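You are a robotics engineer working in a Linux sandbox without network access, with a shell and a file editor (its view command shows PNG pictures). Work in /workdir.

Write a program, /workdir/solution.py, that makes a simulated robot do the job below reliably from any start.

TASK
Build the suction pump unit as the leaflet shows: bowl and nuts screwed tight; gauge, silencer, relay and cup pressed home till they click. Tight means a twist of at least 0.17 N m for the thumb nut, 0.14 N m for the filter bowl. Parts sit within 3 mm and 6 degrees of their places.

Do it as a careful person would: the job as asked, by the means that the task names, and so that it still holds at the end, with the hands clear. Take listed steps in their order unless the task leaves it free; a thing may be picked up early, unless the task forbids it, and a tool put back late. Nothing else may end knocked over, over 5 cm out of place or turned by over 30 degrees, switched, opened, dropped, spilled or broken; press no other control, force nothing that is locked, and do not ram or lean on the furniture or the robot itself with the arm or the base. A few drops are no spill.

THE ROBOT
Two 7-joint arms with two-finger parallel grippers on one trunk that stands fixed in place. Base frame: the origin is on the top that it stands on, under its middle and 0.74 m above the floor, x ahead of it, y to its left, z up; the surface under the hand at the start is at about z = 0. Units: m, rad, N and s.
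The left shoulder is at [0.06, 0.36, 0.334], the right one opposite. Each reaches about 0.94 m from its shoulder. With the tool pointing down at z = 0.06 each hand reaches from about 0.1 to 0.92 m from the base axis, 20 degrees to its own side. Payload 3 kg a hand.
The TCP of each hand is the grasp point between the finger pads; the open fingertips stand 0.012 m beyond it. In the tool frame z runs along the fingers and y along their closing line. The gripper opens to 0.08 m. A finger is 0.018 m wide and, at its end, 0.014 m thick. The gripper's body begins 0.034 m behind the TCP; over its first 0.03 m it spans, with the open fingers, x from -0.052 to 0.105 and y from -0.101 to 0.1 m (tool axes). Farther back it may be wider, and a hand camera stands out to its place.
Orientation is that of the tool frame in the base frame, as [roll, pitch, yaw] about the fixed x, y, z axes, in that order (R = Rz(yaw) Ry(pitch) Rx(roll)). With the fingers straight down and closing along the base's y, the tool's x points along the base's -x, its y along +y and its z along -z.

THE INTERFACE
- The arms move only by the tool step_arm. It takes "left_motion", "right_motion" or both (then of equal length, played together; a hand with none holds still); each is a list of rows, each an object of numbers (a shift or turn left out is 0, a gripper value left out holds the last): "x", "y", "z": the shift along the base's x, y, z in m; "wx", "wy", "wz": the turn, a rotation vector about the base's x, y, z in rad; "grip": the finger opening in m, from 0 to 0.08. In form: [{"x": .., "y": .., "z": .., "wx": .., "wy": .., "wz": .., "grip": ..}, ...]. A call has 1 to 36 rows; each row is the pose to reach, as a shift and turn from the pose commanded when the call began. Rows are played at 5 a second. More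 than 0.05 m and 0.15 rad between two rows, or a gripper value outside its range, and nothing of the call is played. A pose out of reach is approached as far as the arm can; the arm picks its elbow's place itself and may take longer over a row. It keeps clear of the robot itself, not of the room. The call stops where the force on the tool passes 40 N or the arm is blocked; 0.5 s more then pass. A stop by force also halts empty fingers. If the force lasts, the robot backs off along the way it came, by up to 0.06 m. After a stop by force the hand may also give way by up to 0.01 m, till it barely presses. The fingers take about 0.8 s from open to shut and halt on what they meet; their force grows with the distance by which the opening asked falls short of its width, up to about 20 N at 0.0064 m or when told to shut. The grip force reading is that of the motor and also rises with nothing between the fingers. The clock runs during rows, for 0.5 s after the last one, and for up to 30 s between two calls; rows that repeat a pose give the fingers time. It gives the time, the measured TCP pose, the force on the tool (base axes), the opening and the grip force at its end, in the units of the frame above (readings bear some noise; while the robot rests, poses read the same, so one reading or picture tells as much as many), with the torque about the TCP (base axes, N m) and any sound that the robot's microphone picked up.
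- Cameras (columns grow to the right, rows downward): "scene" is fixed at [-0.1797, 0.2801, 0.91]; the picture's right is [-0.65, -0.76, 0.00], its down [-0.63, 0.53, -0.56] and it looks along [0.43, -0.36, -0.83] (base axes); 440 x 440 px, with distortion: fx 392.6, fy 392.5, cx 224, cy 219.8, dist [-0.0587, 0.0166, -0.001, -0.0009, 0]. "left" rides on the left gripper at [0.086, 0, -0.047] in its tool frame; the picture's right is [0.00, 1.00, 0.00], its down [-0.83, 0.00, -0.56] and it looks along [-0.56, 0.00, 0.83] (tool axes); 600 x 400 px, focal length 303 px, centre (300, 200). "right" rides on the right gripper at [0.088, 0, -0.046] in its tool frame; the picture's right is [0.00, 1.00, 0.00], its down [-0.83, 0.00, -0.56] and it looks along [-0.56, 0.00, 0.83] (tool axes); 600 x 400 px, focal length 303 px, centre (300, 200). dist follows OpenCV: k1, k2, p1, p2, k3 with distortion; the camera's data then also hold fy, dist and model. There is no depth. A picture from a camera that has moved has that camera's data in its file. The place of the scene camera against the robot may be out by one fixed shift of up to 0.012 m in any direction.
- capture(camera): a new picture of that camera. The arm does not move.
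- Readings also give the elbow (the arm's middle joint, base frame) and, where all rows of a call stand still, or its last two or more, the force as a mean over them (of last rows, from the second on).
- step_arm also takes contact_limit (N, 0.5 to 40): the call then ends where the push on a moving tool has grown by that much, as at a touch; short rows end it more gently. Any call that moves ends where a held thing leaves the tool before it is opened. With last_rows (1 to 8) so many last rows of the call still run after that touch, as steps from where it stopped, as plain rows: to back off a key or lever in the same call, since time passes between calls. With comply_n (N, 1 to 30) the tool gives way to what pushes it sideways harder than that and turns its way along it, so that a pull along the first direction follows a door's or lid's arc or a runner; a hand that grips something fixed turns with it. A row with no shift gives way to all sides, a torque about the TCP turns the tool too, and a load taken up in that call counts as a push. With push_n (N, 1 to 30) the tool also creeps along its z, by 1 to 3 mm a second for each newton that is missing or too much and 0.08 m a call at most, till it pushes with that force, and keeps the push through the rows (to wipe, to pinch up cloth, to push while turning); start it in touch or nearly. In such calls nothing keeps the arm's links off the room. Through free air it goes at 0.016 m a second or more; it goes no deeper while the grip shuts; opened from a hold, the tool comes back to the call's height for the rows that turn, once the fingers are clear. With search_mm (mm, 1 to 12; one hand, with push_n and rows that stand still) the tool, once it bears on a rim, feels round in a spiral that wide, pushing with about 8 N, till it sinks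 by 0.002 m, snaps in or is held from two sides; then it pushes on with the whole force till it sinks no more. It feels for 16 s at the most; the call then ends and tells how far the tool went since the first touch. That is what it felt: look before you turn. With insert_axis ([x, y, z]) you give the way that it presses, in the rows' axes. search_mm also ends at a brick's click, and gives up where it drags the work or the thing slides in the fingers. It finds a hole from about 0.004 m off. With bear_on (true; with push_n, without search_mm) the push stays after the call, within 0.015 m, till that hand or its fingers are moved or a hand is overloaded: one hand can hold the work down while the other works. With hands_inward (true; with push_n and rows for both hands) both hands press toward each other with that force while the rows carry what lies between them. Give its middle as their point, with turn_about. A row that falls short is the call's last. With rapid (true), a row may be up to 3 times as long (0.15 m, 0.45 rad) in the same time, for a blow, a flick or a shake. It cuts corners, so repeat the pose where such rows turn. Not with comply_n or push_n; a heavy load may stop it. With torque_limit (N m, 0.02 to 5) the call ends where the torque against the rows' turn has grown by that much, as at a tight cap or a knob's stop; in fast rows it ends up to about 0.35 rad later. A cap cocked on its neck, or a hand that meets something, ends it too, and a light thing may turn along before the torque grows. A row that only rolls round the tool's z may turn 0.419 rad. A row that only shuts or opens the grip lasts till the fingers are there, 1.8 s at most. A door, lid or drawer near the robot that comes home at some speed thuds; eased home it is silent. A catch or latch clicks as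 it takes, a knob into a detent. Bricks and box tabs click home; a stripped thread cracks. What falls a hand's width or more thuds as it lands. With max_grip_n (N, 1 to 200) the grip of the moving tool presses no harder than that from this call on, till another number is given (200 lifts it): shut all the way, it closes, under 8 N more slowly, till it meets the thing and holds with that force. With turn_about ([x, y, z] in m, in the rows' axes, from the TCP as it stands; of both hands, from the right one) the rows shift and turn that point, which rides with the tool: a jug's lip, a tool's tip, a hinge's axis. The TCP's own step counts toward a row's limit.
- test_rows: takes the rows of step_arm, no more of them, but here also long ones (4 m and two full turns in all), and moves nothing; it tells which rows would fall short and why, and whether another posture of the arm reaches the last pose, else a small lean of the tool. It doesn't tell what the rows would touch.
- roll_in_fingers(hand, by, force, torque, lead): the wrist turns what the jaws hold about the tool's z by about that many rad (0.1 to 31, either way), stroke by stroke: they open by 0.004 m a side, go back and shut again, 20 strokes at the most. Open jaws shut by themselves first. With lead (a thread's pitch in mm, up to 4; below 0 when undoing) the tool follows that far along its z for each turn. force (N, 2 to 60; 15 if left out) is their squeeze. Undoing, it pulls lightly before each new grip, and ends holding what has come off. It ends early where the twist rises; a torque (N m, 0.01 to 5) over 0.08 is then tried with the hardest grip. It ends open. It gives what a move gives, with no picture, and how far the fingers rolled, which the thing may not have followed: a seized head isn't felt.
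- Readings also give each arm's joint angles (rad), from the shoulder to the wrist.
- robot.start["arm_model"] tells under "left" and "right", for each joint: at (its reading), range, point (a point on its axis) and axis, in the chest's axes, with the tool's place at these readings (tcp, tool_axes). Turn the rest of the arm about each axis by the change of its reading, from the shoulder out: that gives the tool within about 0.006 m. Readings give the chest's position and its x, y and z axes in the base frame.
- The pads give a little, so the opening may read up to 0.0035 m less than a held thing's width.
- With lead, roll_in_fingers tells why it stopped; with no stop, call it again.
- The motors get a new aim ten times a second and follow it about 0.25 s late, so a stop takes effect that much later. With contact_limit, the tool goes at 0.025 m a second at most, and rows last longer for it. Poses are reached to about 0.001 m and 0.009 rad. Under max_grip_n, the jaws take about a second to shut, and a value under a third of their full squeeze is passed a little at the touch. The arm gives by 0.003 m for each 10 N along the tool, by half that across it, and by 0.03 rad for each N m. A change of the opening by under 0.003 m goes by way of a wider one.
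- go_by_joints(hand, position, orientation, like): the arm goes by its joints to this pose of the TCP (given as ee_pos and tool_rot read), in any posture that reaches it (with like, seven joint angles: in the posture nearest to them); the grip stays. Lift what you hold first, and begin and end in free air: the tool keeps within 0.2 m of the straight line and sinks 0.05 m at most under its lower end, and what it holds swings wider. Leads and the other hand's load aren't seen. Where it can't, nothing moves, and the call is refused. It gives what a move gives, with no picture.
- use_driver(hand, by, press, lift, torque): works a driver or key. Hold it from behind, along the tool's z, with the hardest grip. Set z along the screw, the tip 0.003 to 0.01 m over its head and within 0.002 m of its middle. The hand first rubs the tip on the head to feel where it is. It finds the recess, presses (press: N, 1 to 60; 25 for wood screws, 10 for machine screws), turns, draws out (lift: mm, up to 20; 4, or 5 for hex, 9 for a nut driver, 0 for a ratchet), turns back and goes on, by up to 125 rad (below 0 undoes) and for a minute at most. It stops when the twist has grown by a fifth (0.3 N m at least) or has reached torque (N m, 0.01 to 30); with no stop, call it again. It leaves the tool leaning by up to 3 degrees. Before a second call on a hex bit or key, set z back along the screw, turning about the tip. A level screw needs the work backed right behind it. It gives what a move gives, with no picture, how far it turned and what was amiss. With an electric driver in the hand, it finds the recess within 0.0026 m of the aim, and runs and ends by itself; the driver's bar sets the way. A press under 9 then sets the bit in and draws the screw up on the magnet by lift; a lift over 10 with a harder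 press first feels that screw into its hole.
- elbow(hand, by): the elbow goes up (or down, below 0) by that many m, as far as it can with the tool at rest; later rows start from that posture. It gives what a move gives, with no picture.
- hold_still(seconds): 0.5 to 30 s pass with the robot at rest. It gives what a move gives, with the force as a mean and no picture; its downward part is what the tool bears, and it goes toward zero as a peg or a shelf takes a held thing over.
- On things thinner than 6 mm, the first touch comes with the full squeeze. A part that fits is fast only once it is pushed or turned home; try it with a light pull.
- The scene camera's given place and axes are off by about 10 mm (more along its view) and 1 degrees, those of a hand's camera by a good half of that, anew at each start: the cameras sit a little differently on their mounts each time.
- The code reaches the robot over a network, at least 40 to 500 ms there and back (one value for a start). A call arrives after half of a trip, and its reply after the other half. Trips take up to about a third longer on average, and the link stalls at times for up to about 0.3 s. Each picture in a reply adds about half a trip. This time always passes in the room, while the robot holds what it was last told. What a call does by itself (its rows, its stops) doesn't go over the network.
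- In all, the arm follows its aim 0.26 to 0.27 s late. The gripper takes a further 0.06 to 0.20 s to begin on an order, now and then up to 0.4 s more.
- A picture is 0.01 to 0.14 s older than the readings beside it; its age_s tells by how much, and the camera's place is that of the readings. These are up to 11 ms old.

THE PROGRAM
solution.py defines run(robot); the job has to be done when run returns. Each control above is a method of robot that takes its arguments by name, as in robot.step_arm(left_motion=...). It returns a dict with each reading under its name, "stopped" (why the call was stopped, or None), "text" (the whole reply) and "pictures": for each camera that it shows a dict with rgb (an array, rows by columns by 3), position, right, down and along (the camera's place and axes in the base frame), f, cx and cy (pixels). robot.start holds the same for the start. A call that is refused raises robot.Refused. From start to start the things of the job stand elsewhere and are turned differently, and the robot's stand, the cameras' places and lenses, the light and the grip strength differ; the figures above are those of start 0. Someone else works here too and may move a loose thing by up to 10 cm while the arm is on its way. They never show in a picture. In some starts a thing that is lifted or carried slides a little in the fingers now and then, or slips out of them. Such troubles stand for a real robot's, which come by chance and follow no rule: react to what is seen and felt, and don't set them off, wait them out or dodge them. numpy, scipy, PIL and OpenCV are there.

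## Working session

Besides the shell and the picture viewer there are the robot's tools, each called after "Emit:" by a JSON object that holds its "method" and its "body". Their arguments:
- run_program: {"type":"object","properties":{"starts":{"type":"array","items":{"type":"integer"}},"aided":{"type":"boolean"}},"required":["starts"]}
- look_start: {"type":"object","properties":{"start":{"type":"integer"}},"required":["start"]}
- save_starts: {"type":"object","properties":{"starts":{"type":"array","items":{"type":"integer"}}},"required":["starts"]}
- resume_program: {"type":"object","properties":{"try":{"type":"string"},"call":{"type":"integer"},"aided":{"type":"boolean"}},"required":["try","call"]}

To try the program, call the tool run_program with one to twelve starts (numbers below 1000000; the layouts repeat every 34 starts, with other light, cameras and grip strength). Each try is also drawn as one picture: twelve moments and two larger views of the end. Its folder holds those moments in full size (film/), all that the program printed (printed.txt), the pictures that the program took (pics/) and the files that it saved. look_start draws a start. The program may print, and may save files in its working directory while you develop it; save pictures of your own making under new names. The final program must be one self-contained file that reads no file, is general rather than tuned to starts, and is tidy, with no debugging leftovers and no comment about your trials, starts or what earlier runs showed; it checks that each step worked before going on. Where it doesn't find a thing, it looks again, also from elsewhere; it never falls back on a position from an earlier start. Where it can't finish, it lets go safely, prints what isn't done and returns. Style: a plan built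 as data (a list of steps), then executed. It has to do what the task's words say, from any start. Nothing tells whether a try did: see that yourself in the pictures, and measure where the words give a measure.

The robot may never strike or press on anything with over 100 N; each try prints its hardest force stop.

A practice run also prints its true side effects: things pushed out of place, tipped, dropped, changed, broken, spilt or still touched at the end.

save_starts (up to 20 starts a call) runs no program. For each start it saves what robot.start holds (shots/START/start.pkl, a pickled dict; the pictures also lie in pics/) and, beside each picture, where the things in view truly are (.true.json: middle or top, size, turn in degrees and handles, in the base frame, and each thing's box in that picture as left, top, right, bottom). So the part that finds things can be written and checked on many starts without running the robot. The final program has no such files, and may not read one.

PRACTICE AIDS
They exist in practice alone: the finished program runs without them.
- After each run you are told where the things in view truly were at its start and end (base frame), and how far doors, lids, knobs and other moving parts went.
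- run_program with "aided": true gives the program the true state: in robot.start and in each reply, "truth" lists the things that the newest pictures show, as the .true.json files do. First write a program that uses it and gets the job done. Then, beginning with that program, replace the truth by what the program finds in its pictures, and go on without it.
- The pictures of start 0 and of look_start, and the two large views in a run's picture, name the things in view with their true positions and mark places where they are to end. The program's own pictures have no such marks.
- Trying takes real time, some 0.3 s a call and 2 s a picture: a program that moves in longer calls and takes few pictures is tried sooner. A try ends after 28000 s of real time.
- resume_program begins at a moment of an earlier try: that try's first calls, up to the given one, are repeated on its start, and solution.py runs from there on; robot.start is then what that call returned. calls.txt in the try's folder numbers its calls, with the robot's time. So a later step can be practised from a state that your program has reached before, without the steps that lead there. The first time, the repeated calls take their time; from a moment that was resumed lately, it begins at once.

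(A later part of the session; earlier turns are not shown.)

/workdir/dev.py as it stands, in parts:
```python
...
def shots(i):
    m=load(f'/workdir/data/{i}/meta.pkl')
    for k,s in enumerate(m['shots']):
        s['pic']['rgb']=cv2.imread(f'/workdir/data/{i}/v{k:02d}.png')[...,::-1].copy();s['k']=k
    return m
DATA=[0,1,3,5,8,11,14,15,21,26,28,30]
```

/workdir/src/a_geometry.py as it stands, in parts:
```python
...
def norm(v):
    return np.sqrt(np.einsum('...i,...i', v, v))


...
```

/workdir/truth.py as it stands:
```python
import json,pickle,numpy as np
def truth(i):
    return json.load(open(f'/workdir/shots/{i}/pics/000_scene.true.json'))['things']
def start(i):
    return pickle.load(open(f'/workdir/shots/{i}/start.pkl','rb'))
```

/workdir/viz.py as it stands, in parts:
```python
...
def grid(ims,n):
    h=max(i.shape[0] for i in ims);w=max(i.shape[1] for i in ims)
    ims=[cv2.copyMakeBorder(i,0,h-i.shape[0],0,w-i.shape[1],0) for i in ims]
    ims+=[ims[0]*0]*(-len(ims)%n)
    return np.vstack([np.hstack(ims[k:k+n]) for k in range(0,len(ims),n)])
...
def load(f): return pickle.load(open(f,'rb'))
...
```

View /workdir/pics/a.png

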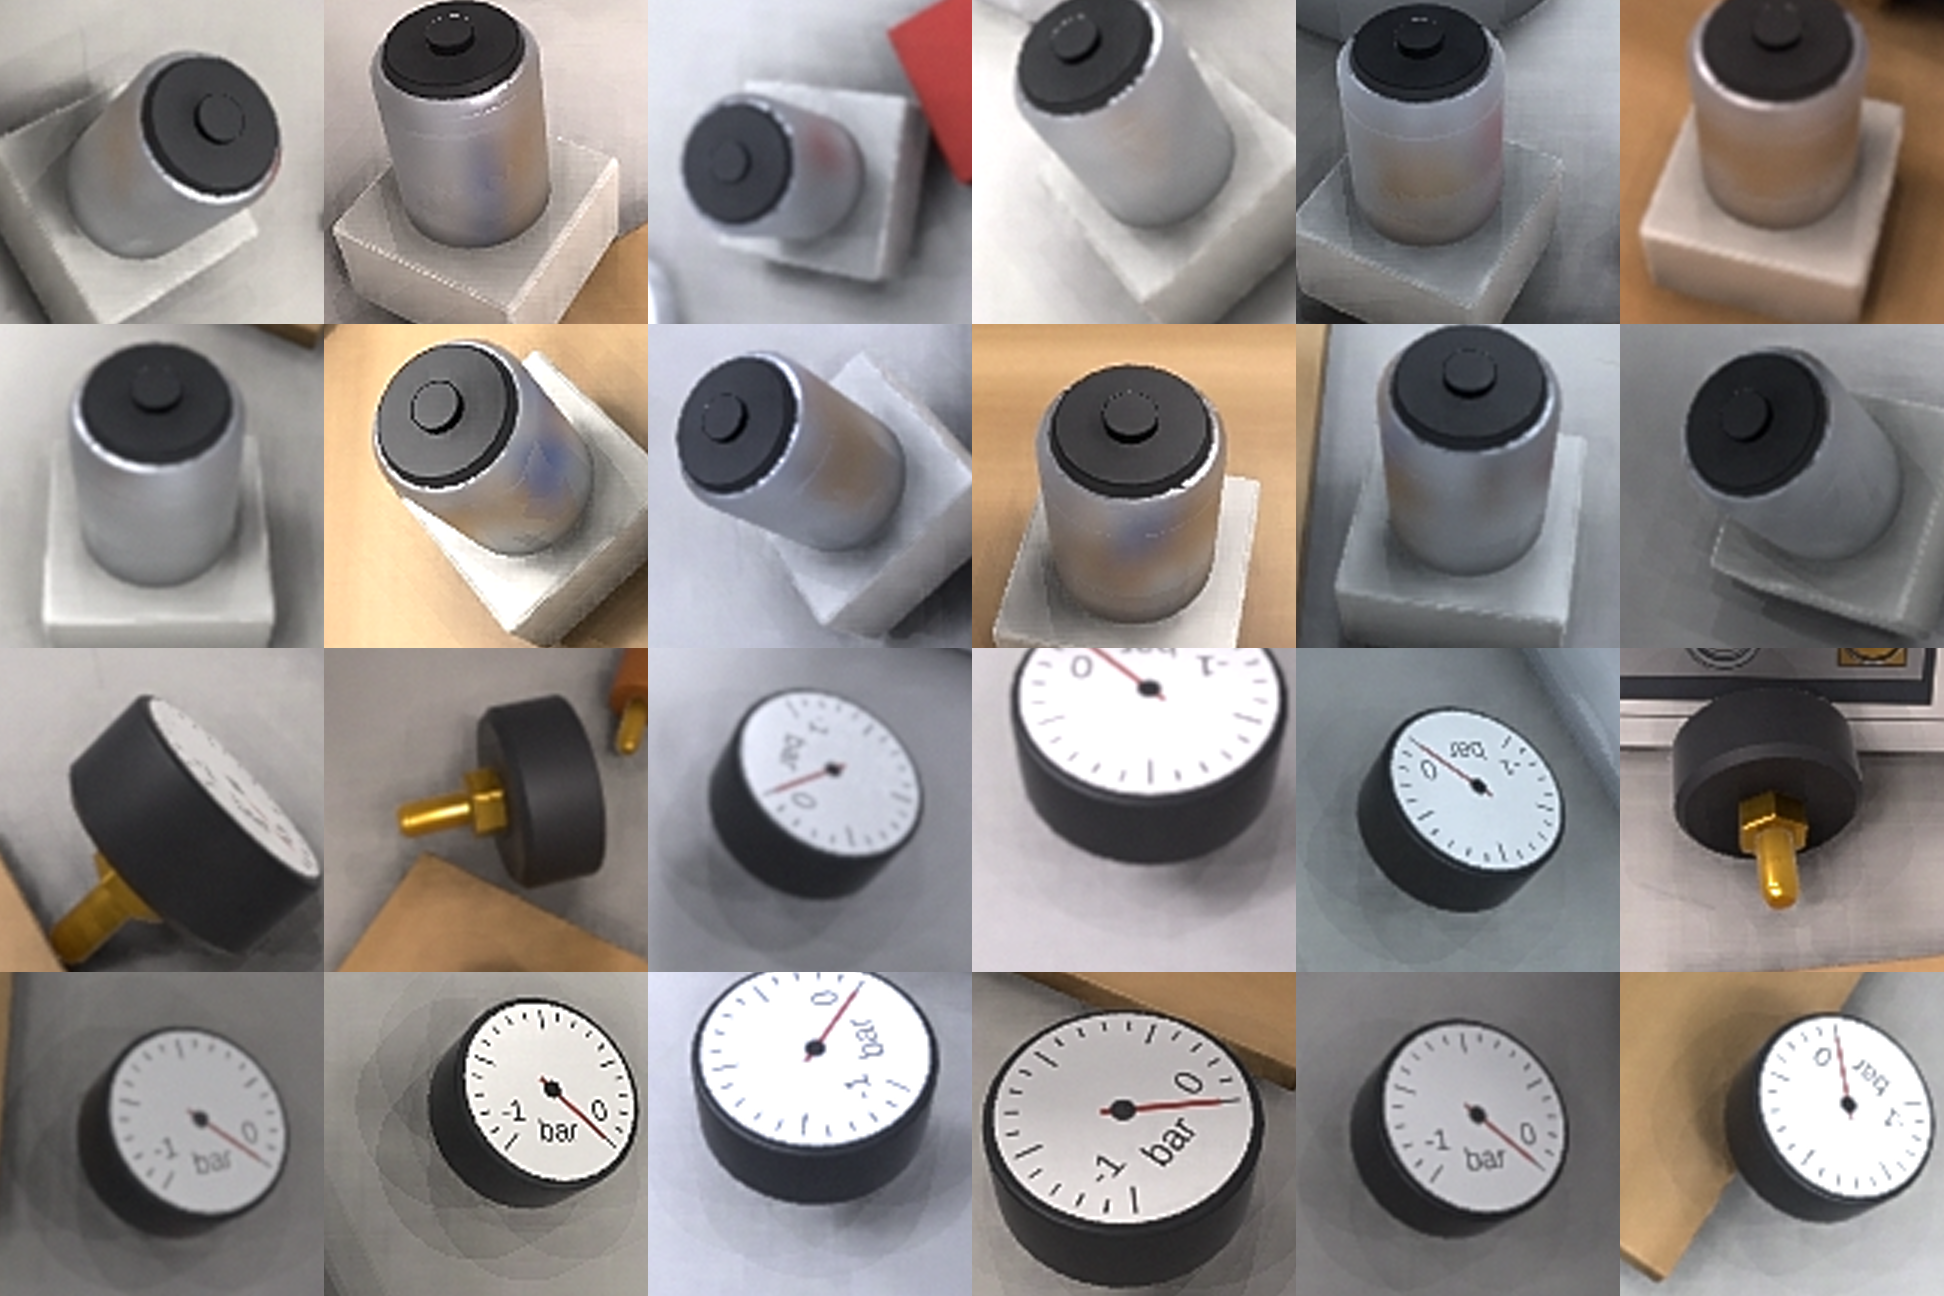

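View /workdir/pics/b.png

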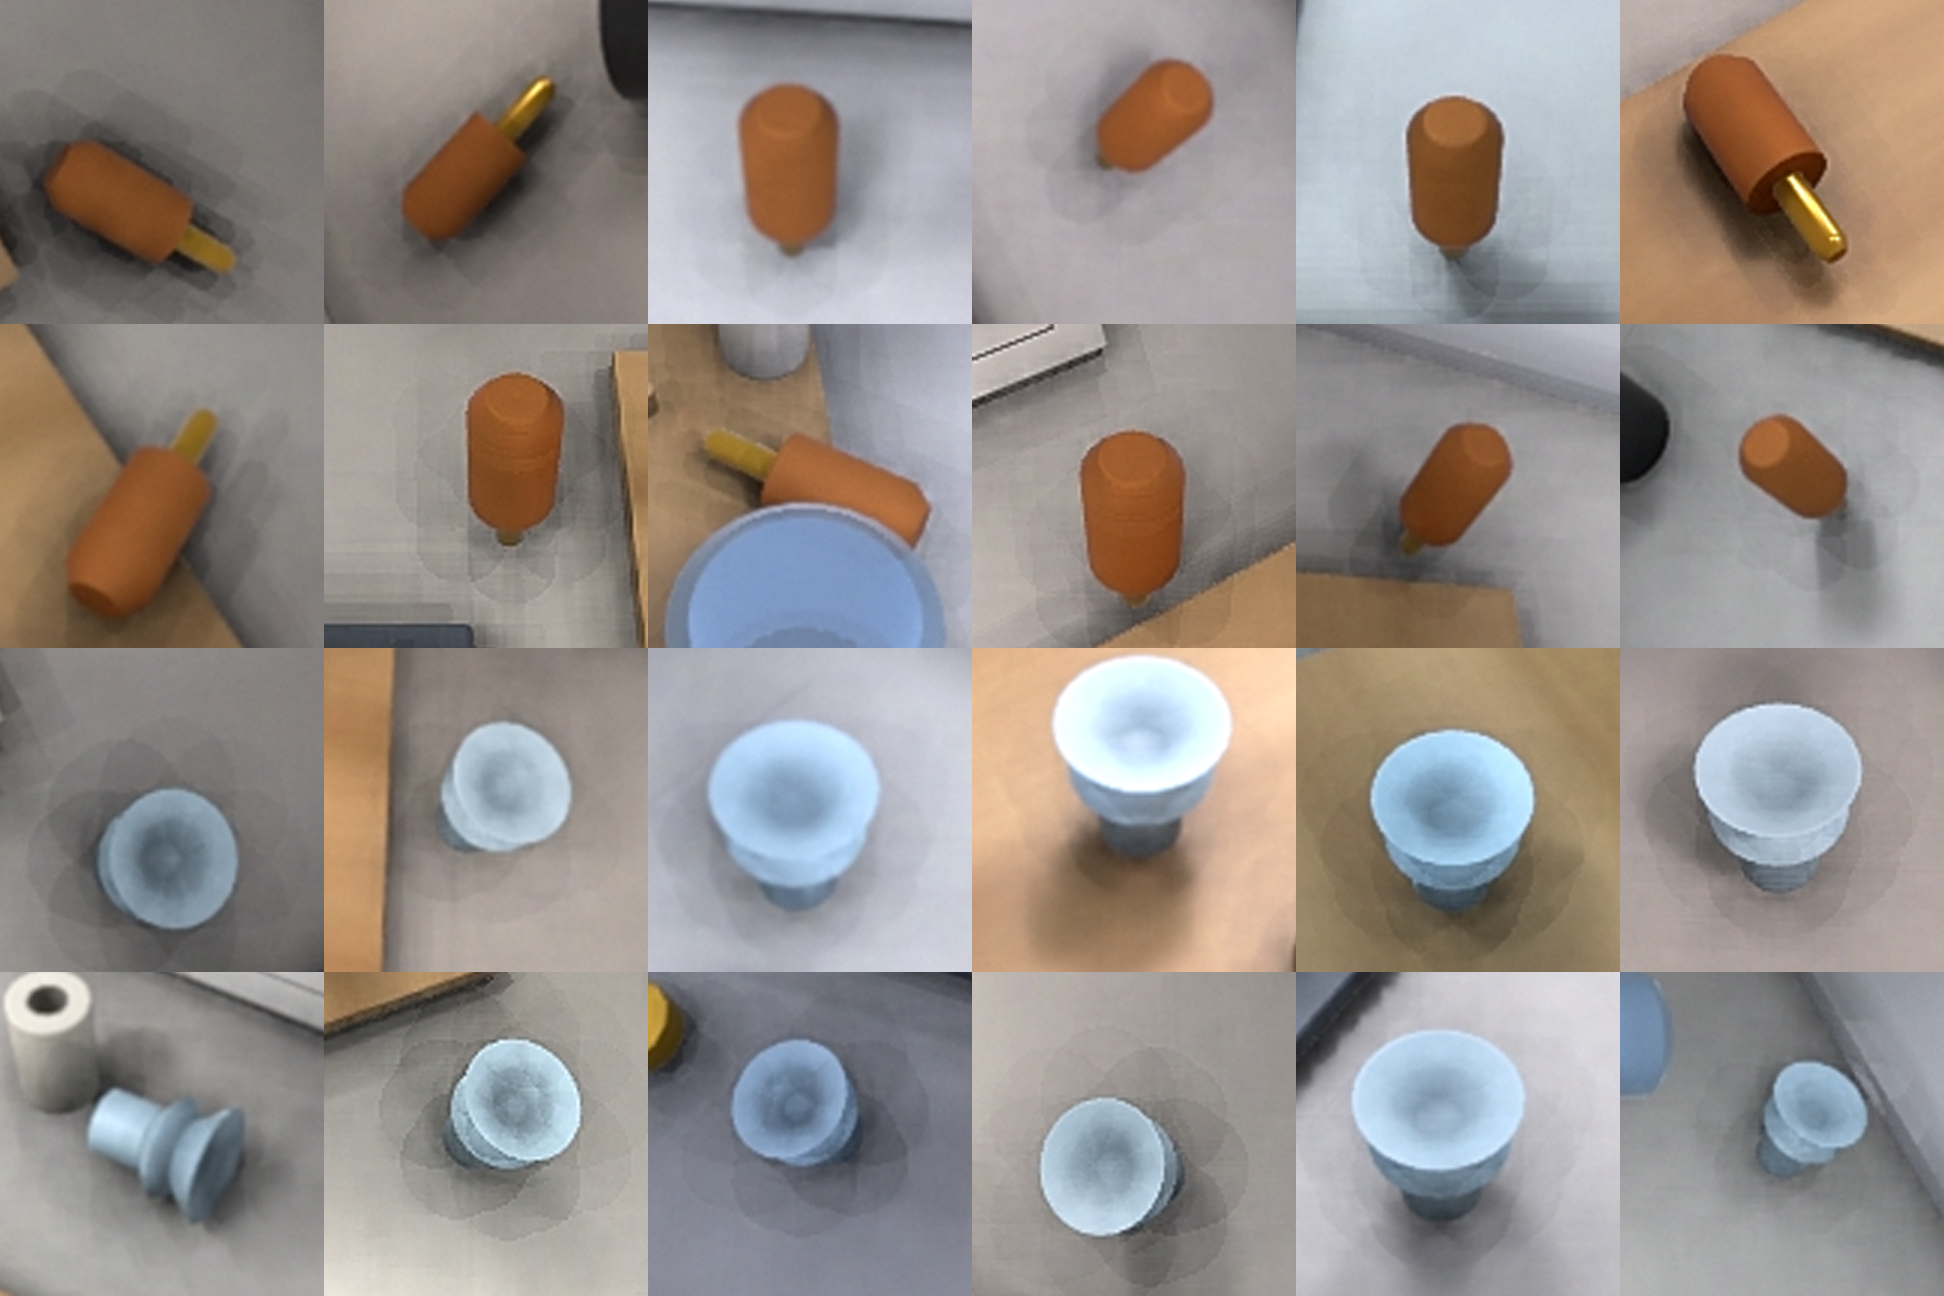

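View /workdir/pics/c.png

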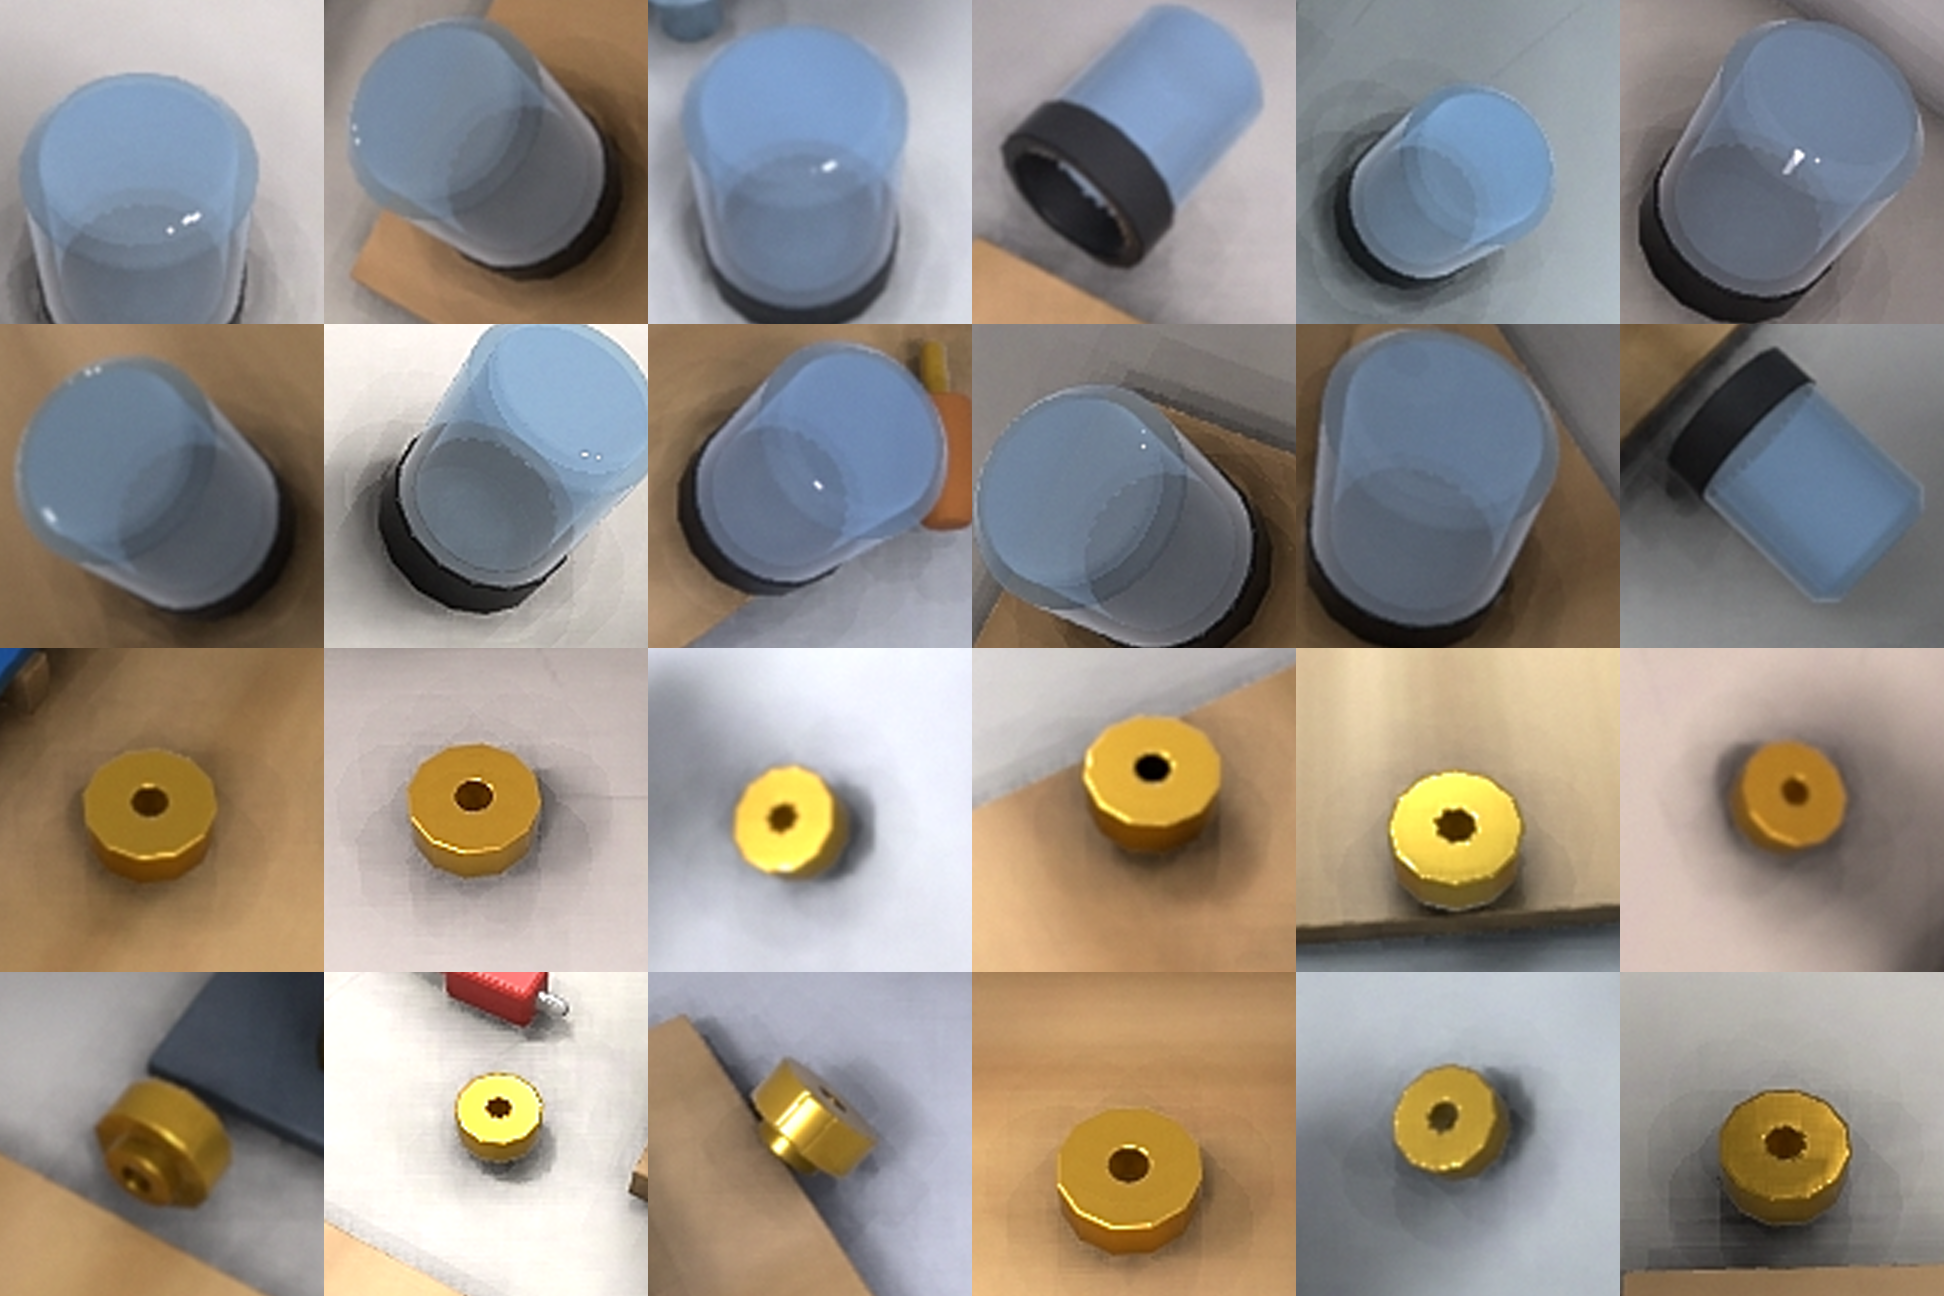

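View /workdir/pics/d.png

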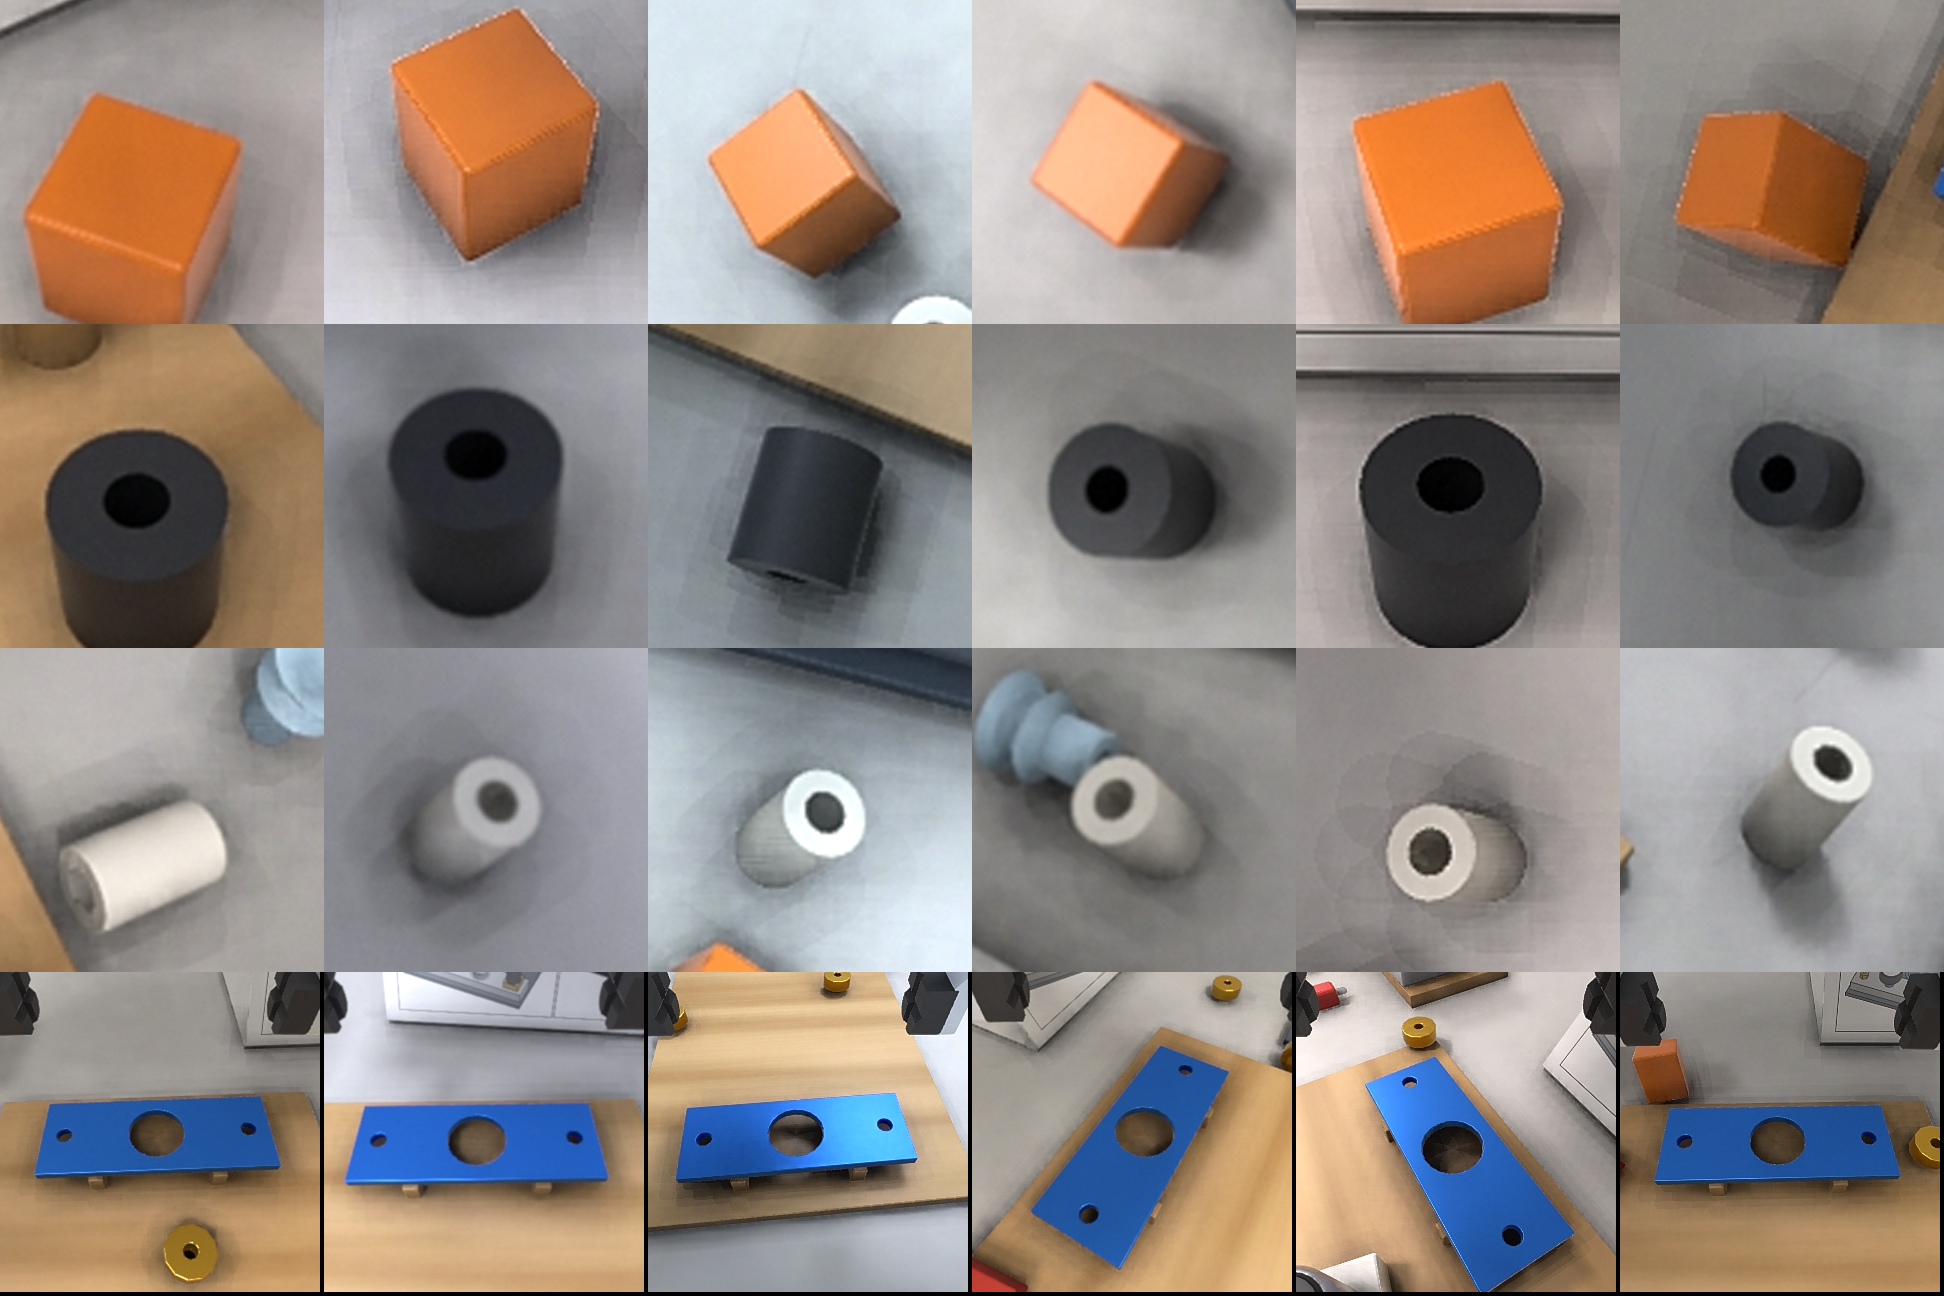

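```bash
cd /workdir
python3 - <<'EOF'
from dev import *
for i in DATA:
    m=load(f'data/{i}/meta.pkl');first={}
    for k,s in enumerate(m['shots']):
        for t in s['truth'] or []:
            if 'size' not in t or 'plug' in t['name']: continue
            f=first.setdefault(t['name'],[]);c=np.array(t['centre'])
            if not any(norm(c-x)<.003 for _,x in f): f.append((k,c))
    for n,f in first.items():
        if len(f)>(3 if 'nut' in n else 1): print(i,n,[(k,m['shots'][k]['tag'],c) for k,c in f])
print({t['name'] for i in DATA for t in load(f'data/{i}/meta.pkl')['things']})
ims=[]
for i in DATA[:6]:
    m=shots(i)
    for tag in ('wall','leaflet','panel'):
        s=[s for s in m['shots'] if s['tag']==tag]
        ims.append(cv2.convertScaleAbs(s[0]['pic']['rgb'][::-1,::-1,::-1],alpha=1.3) if s else np.zeros((400,600,3),np.uint8))
cv2.imwrite('pics/a.png',grid(ims[:12],3))
EOF
```

```text
28 filter bowl [(2, 'wall', array([ 0.22 , -0.571,  0.032])), (22, 'close filter bowl', array([ 0.276, -0.556,  0.032]))]
{'rubber pad', 'valve coil', 'filter bowl', 'leaflet', 'red plug', 'large parts board', 'thumb nut', 'vacuum pump', 'suction cup', 'clamp plate', 'filter element', 'bronze silencer', 'yellow plug', 'small parts board', 'relay', 'pump chassis', 'vacuum gauge'}
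```

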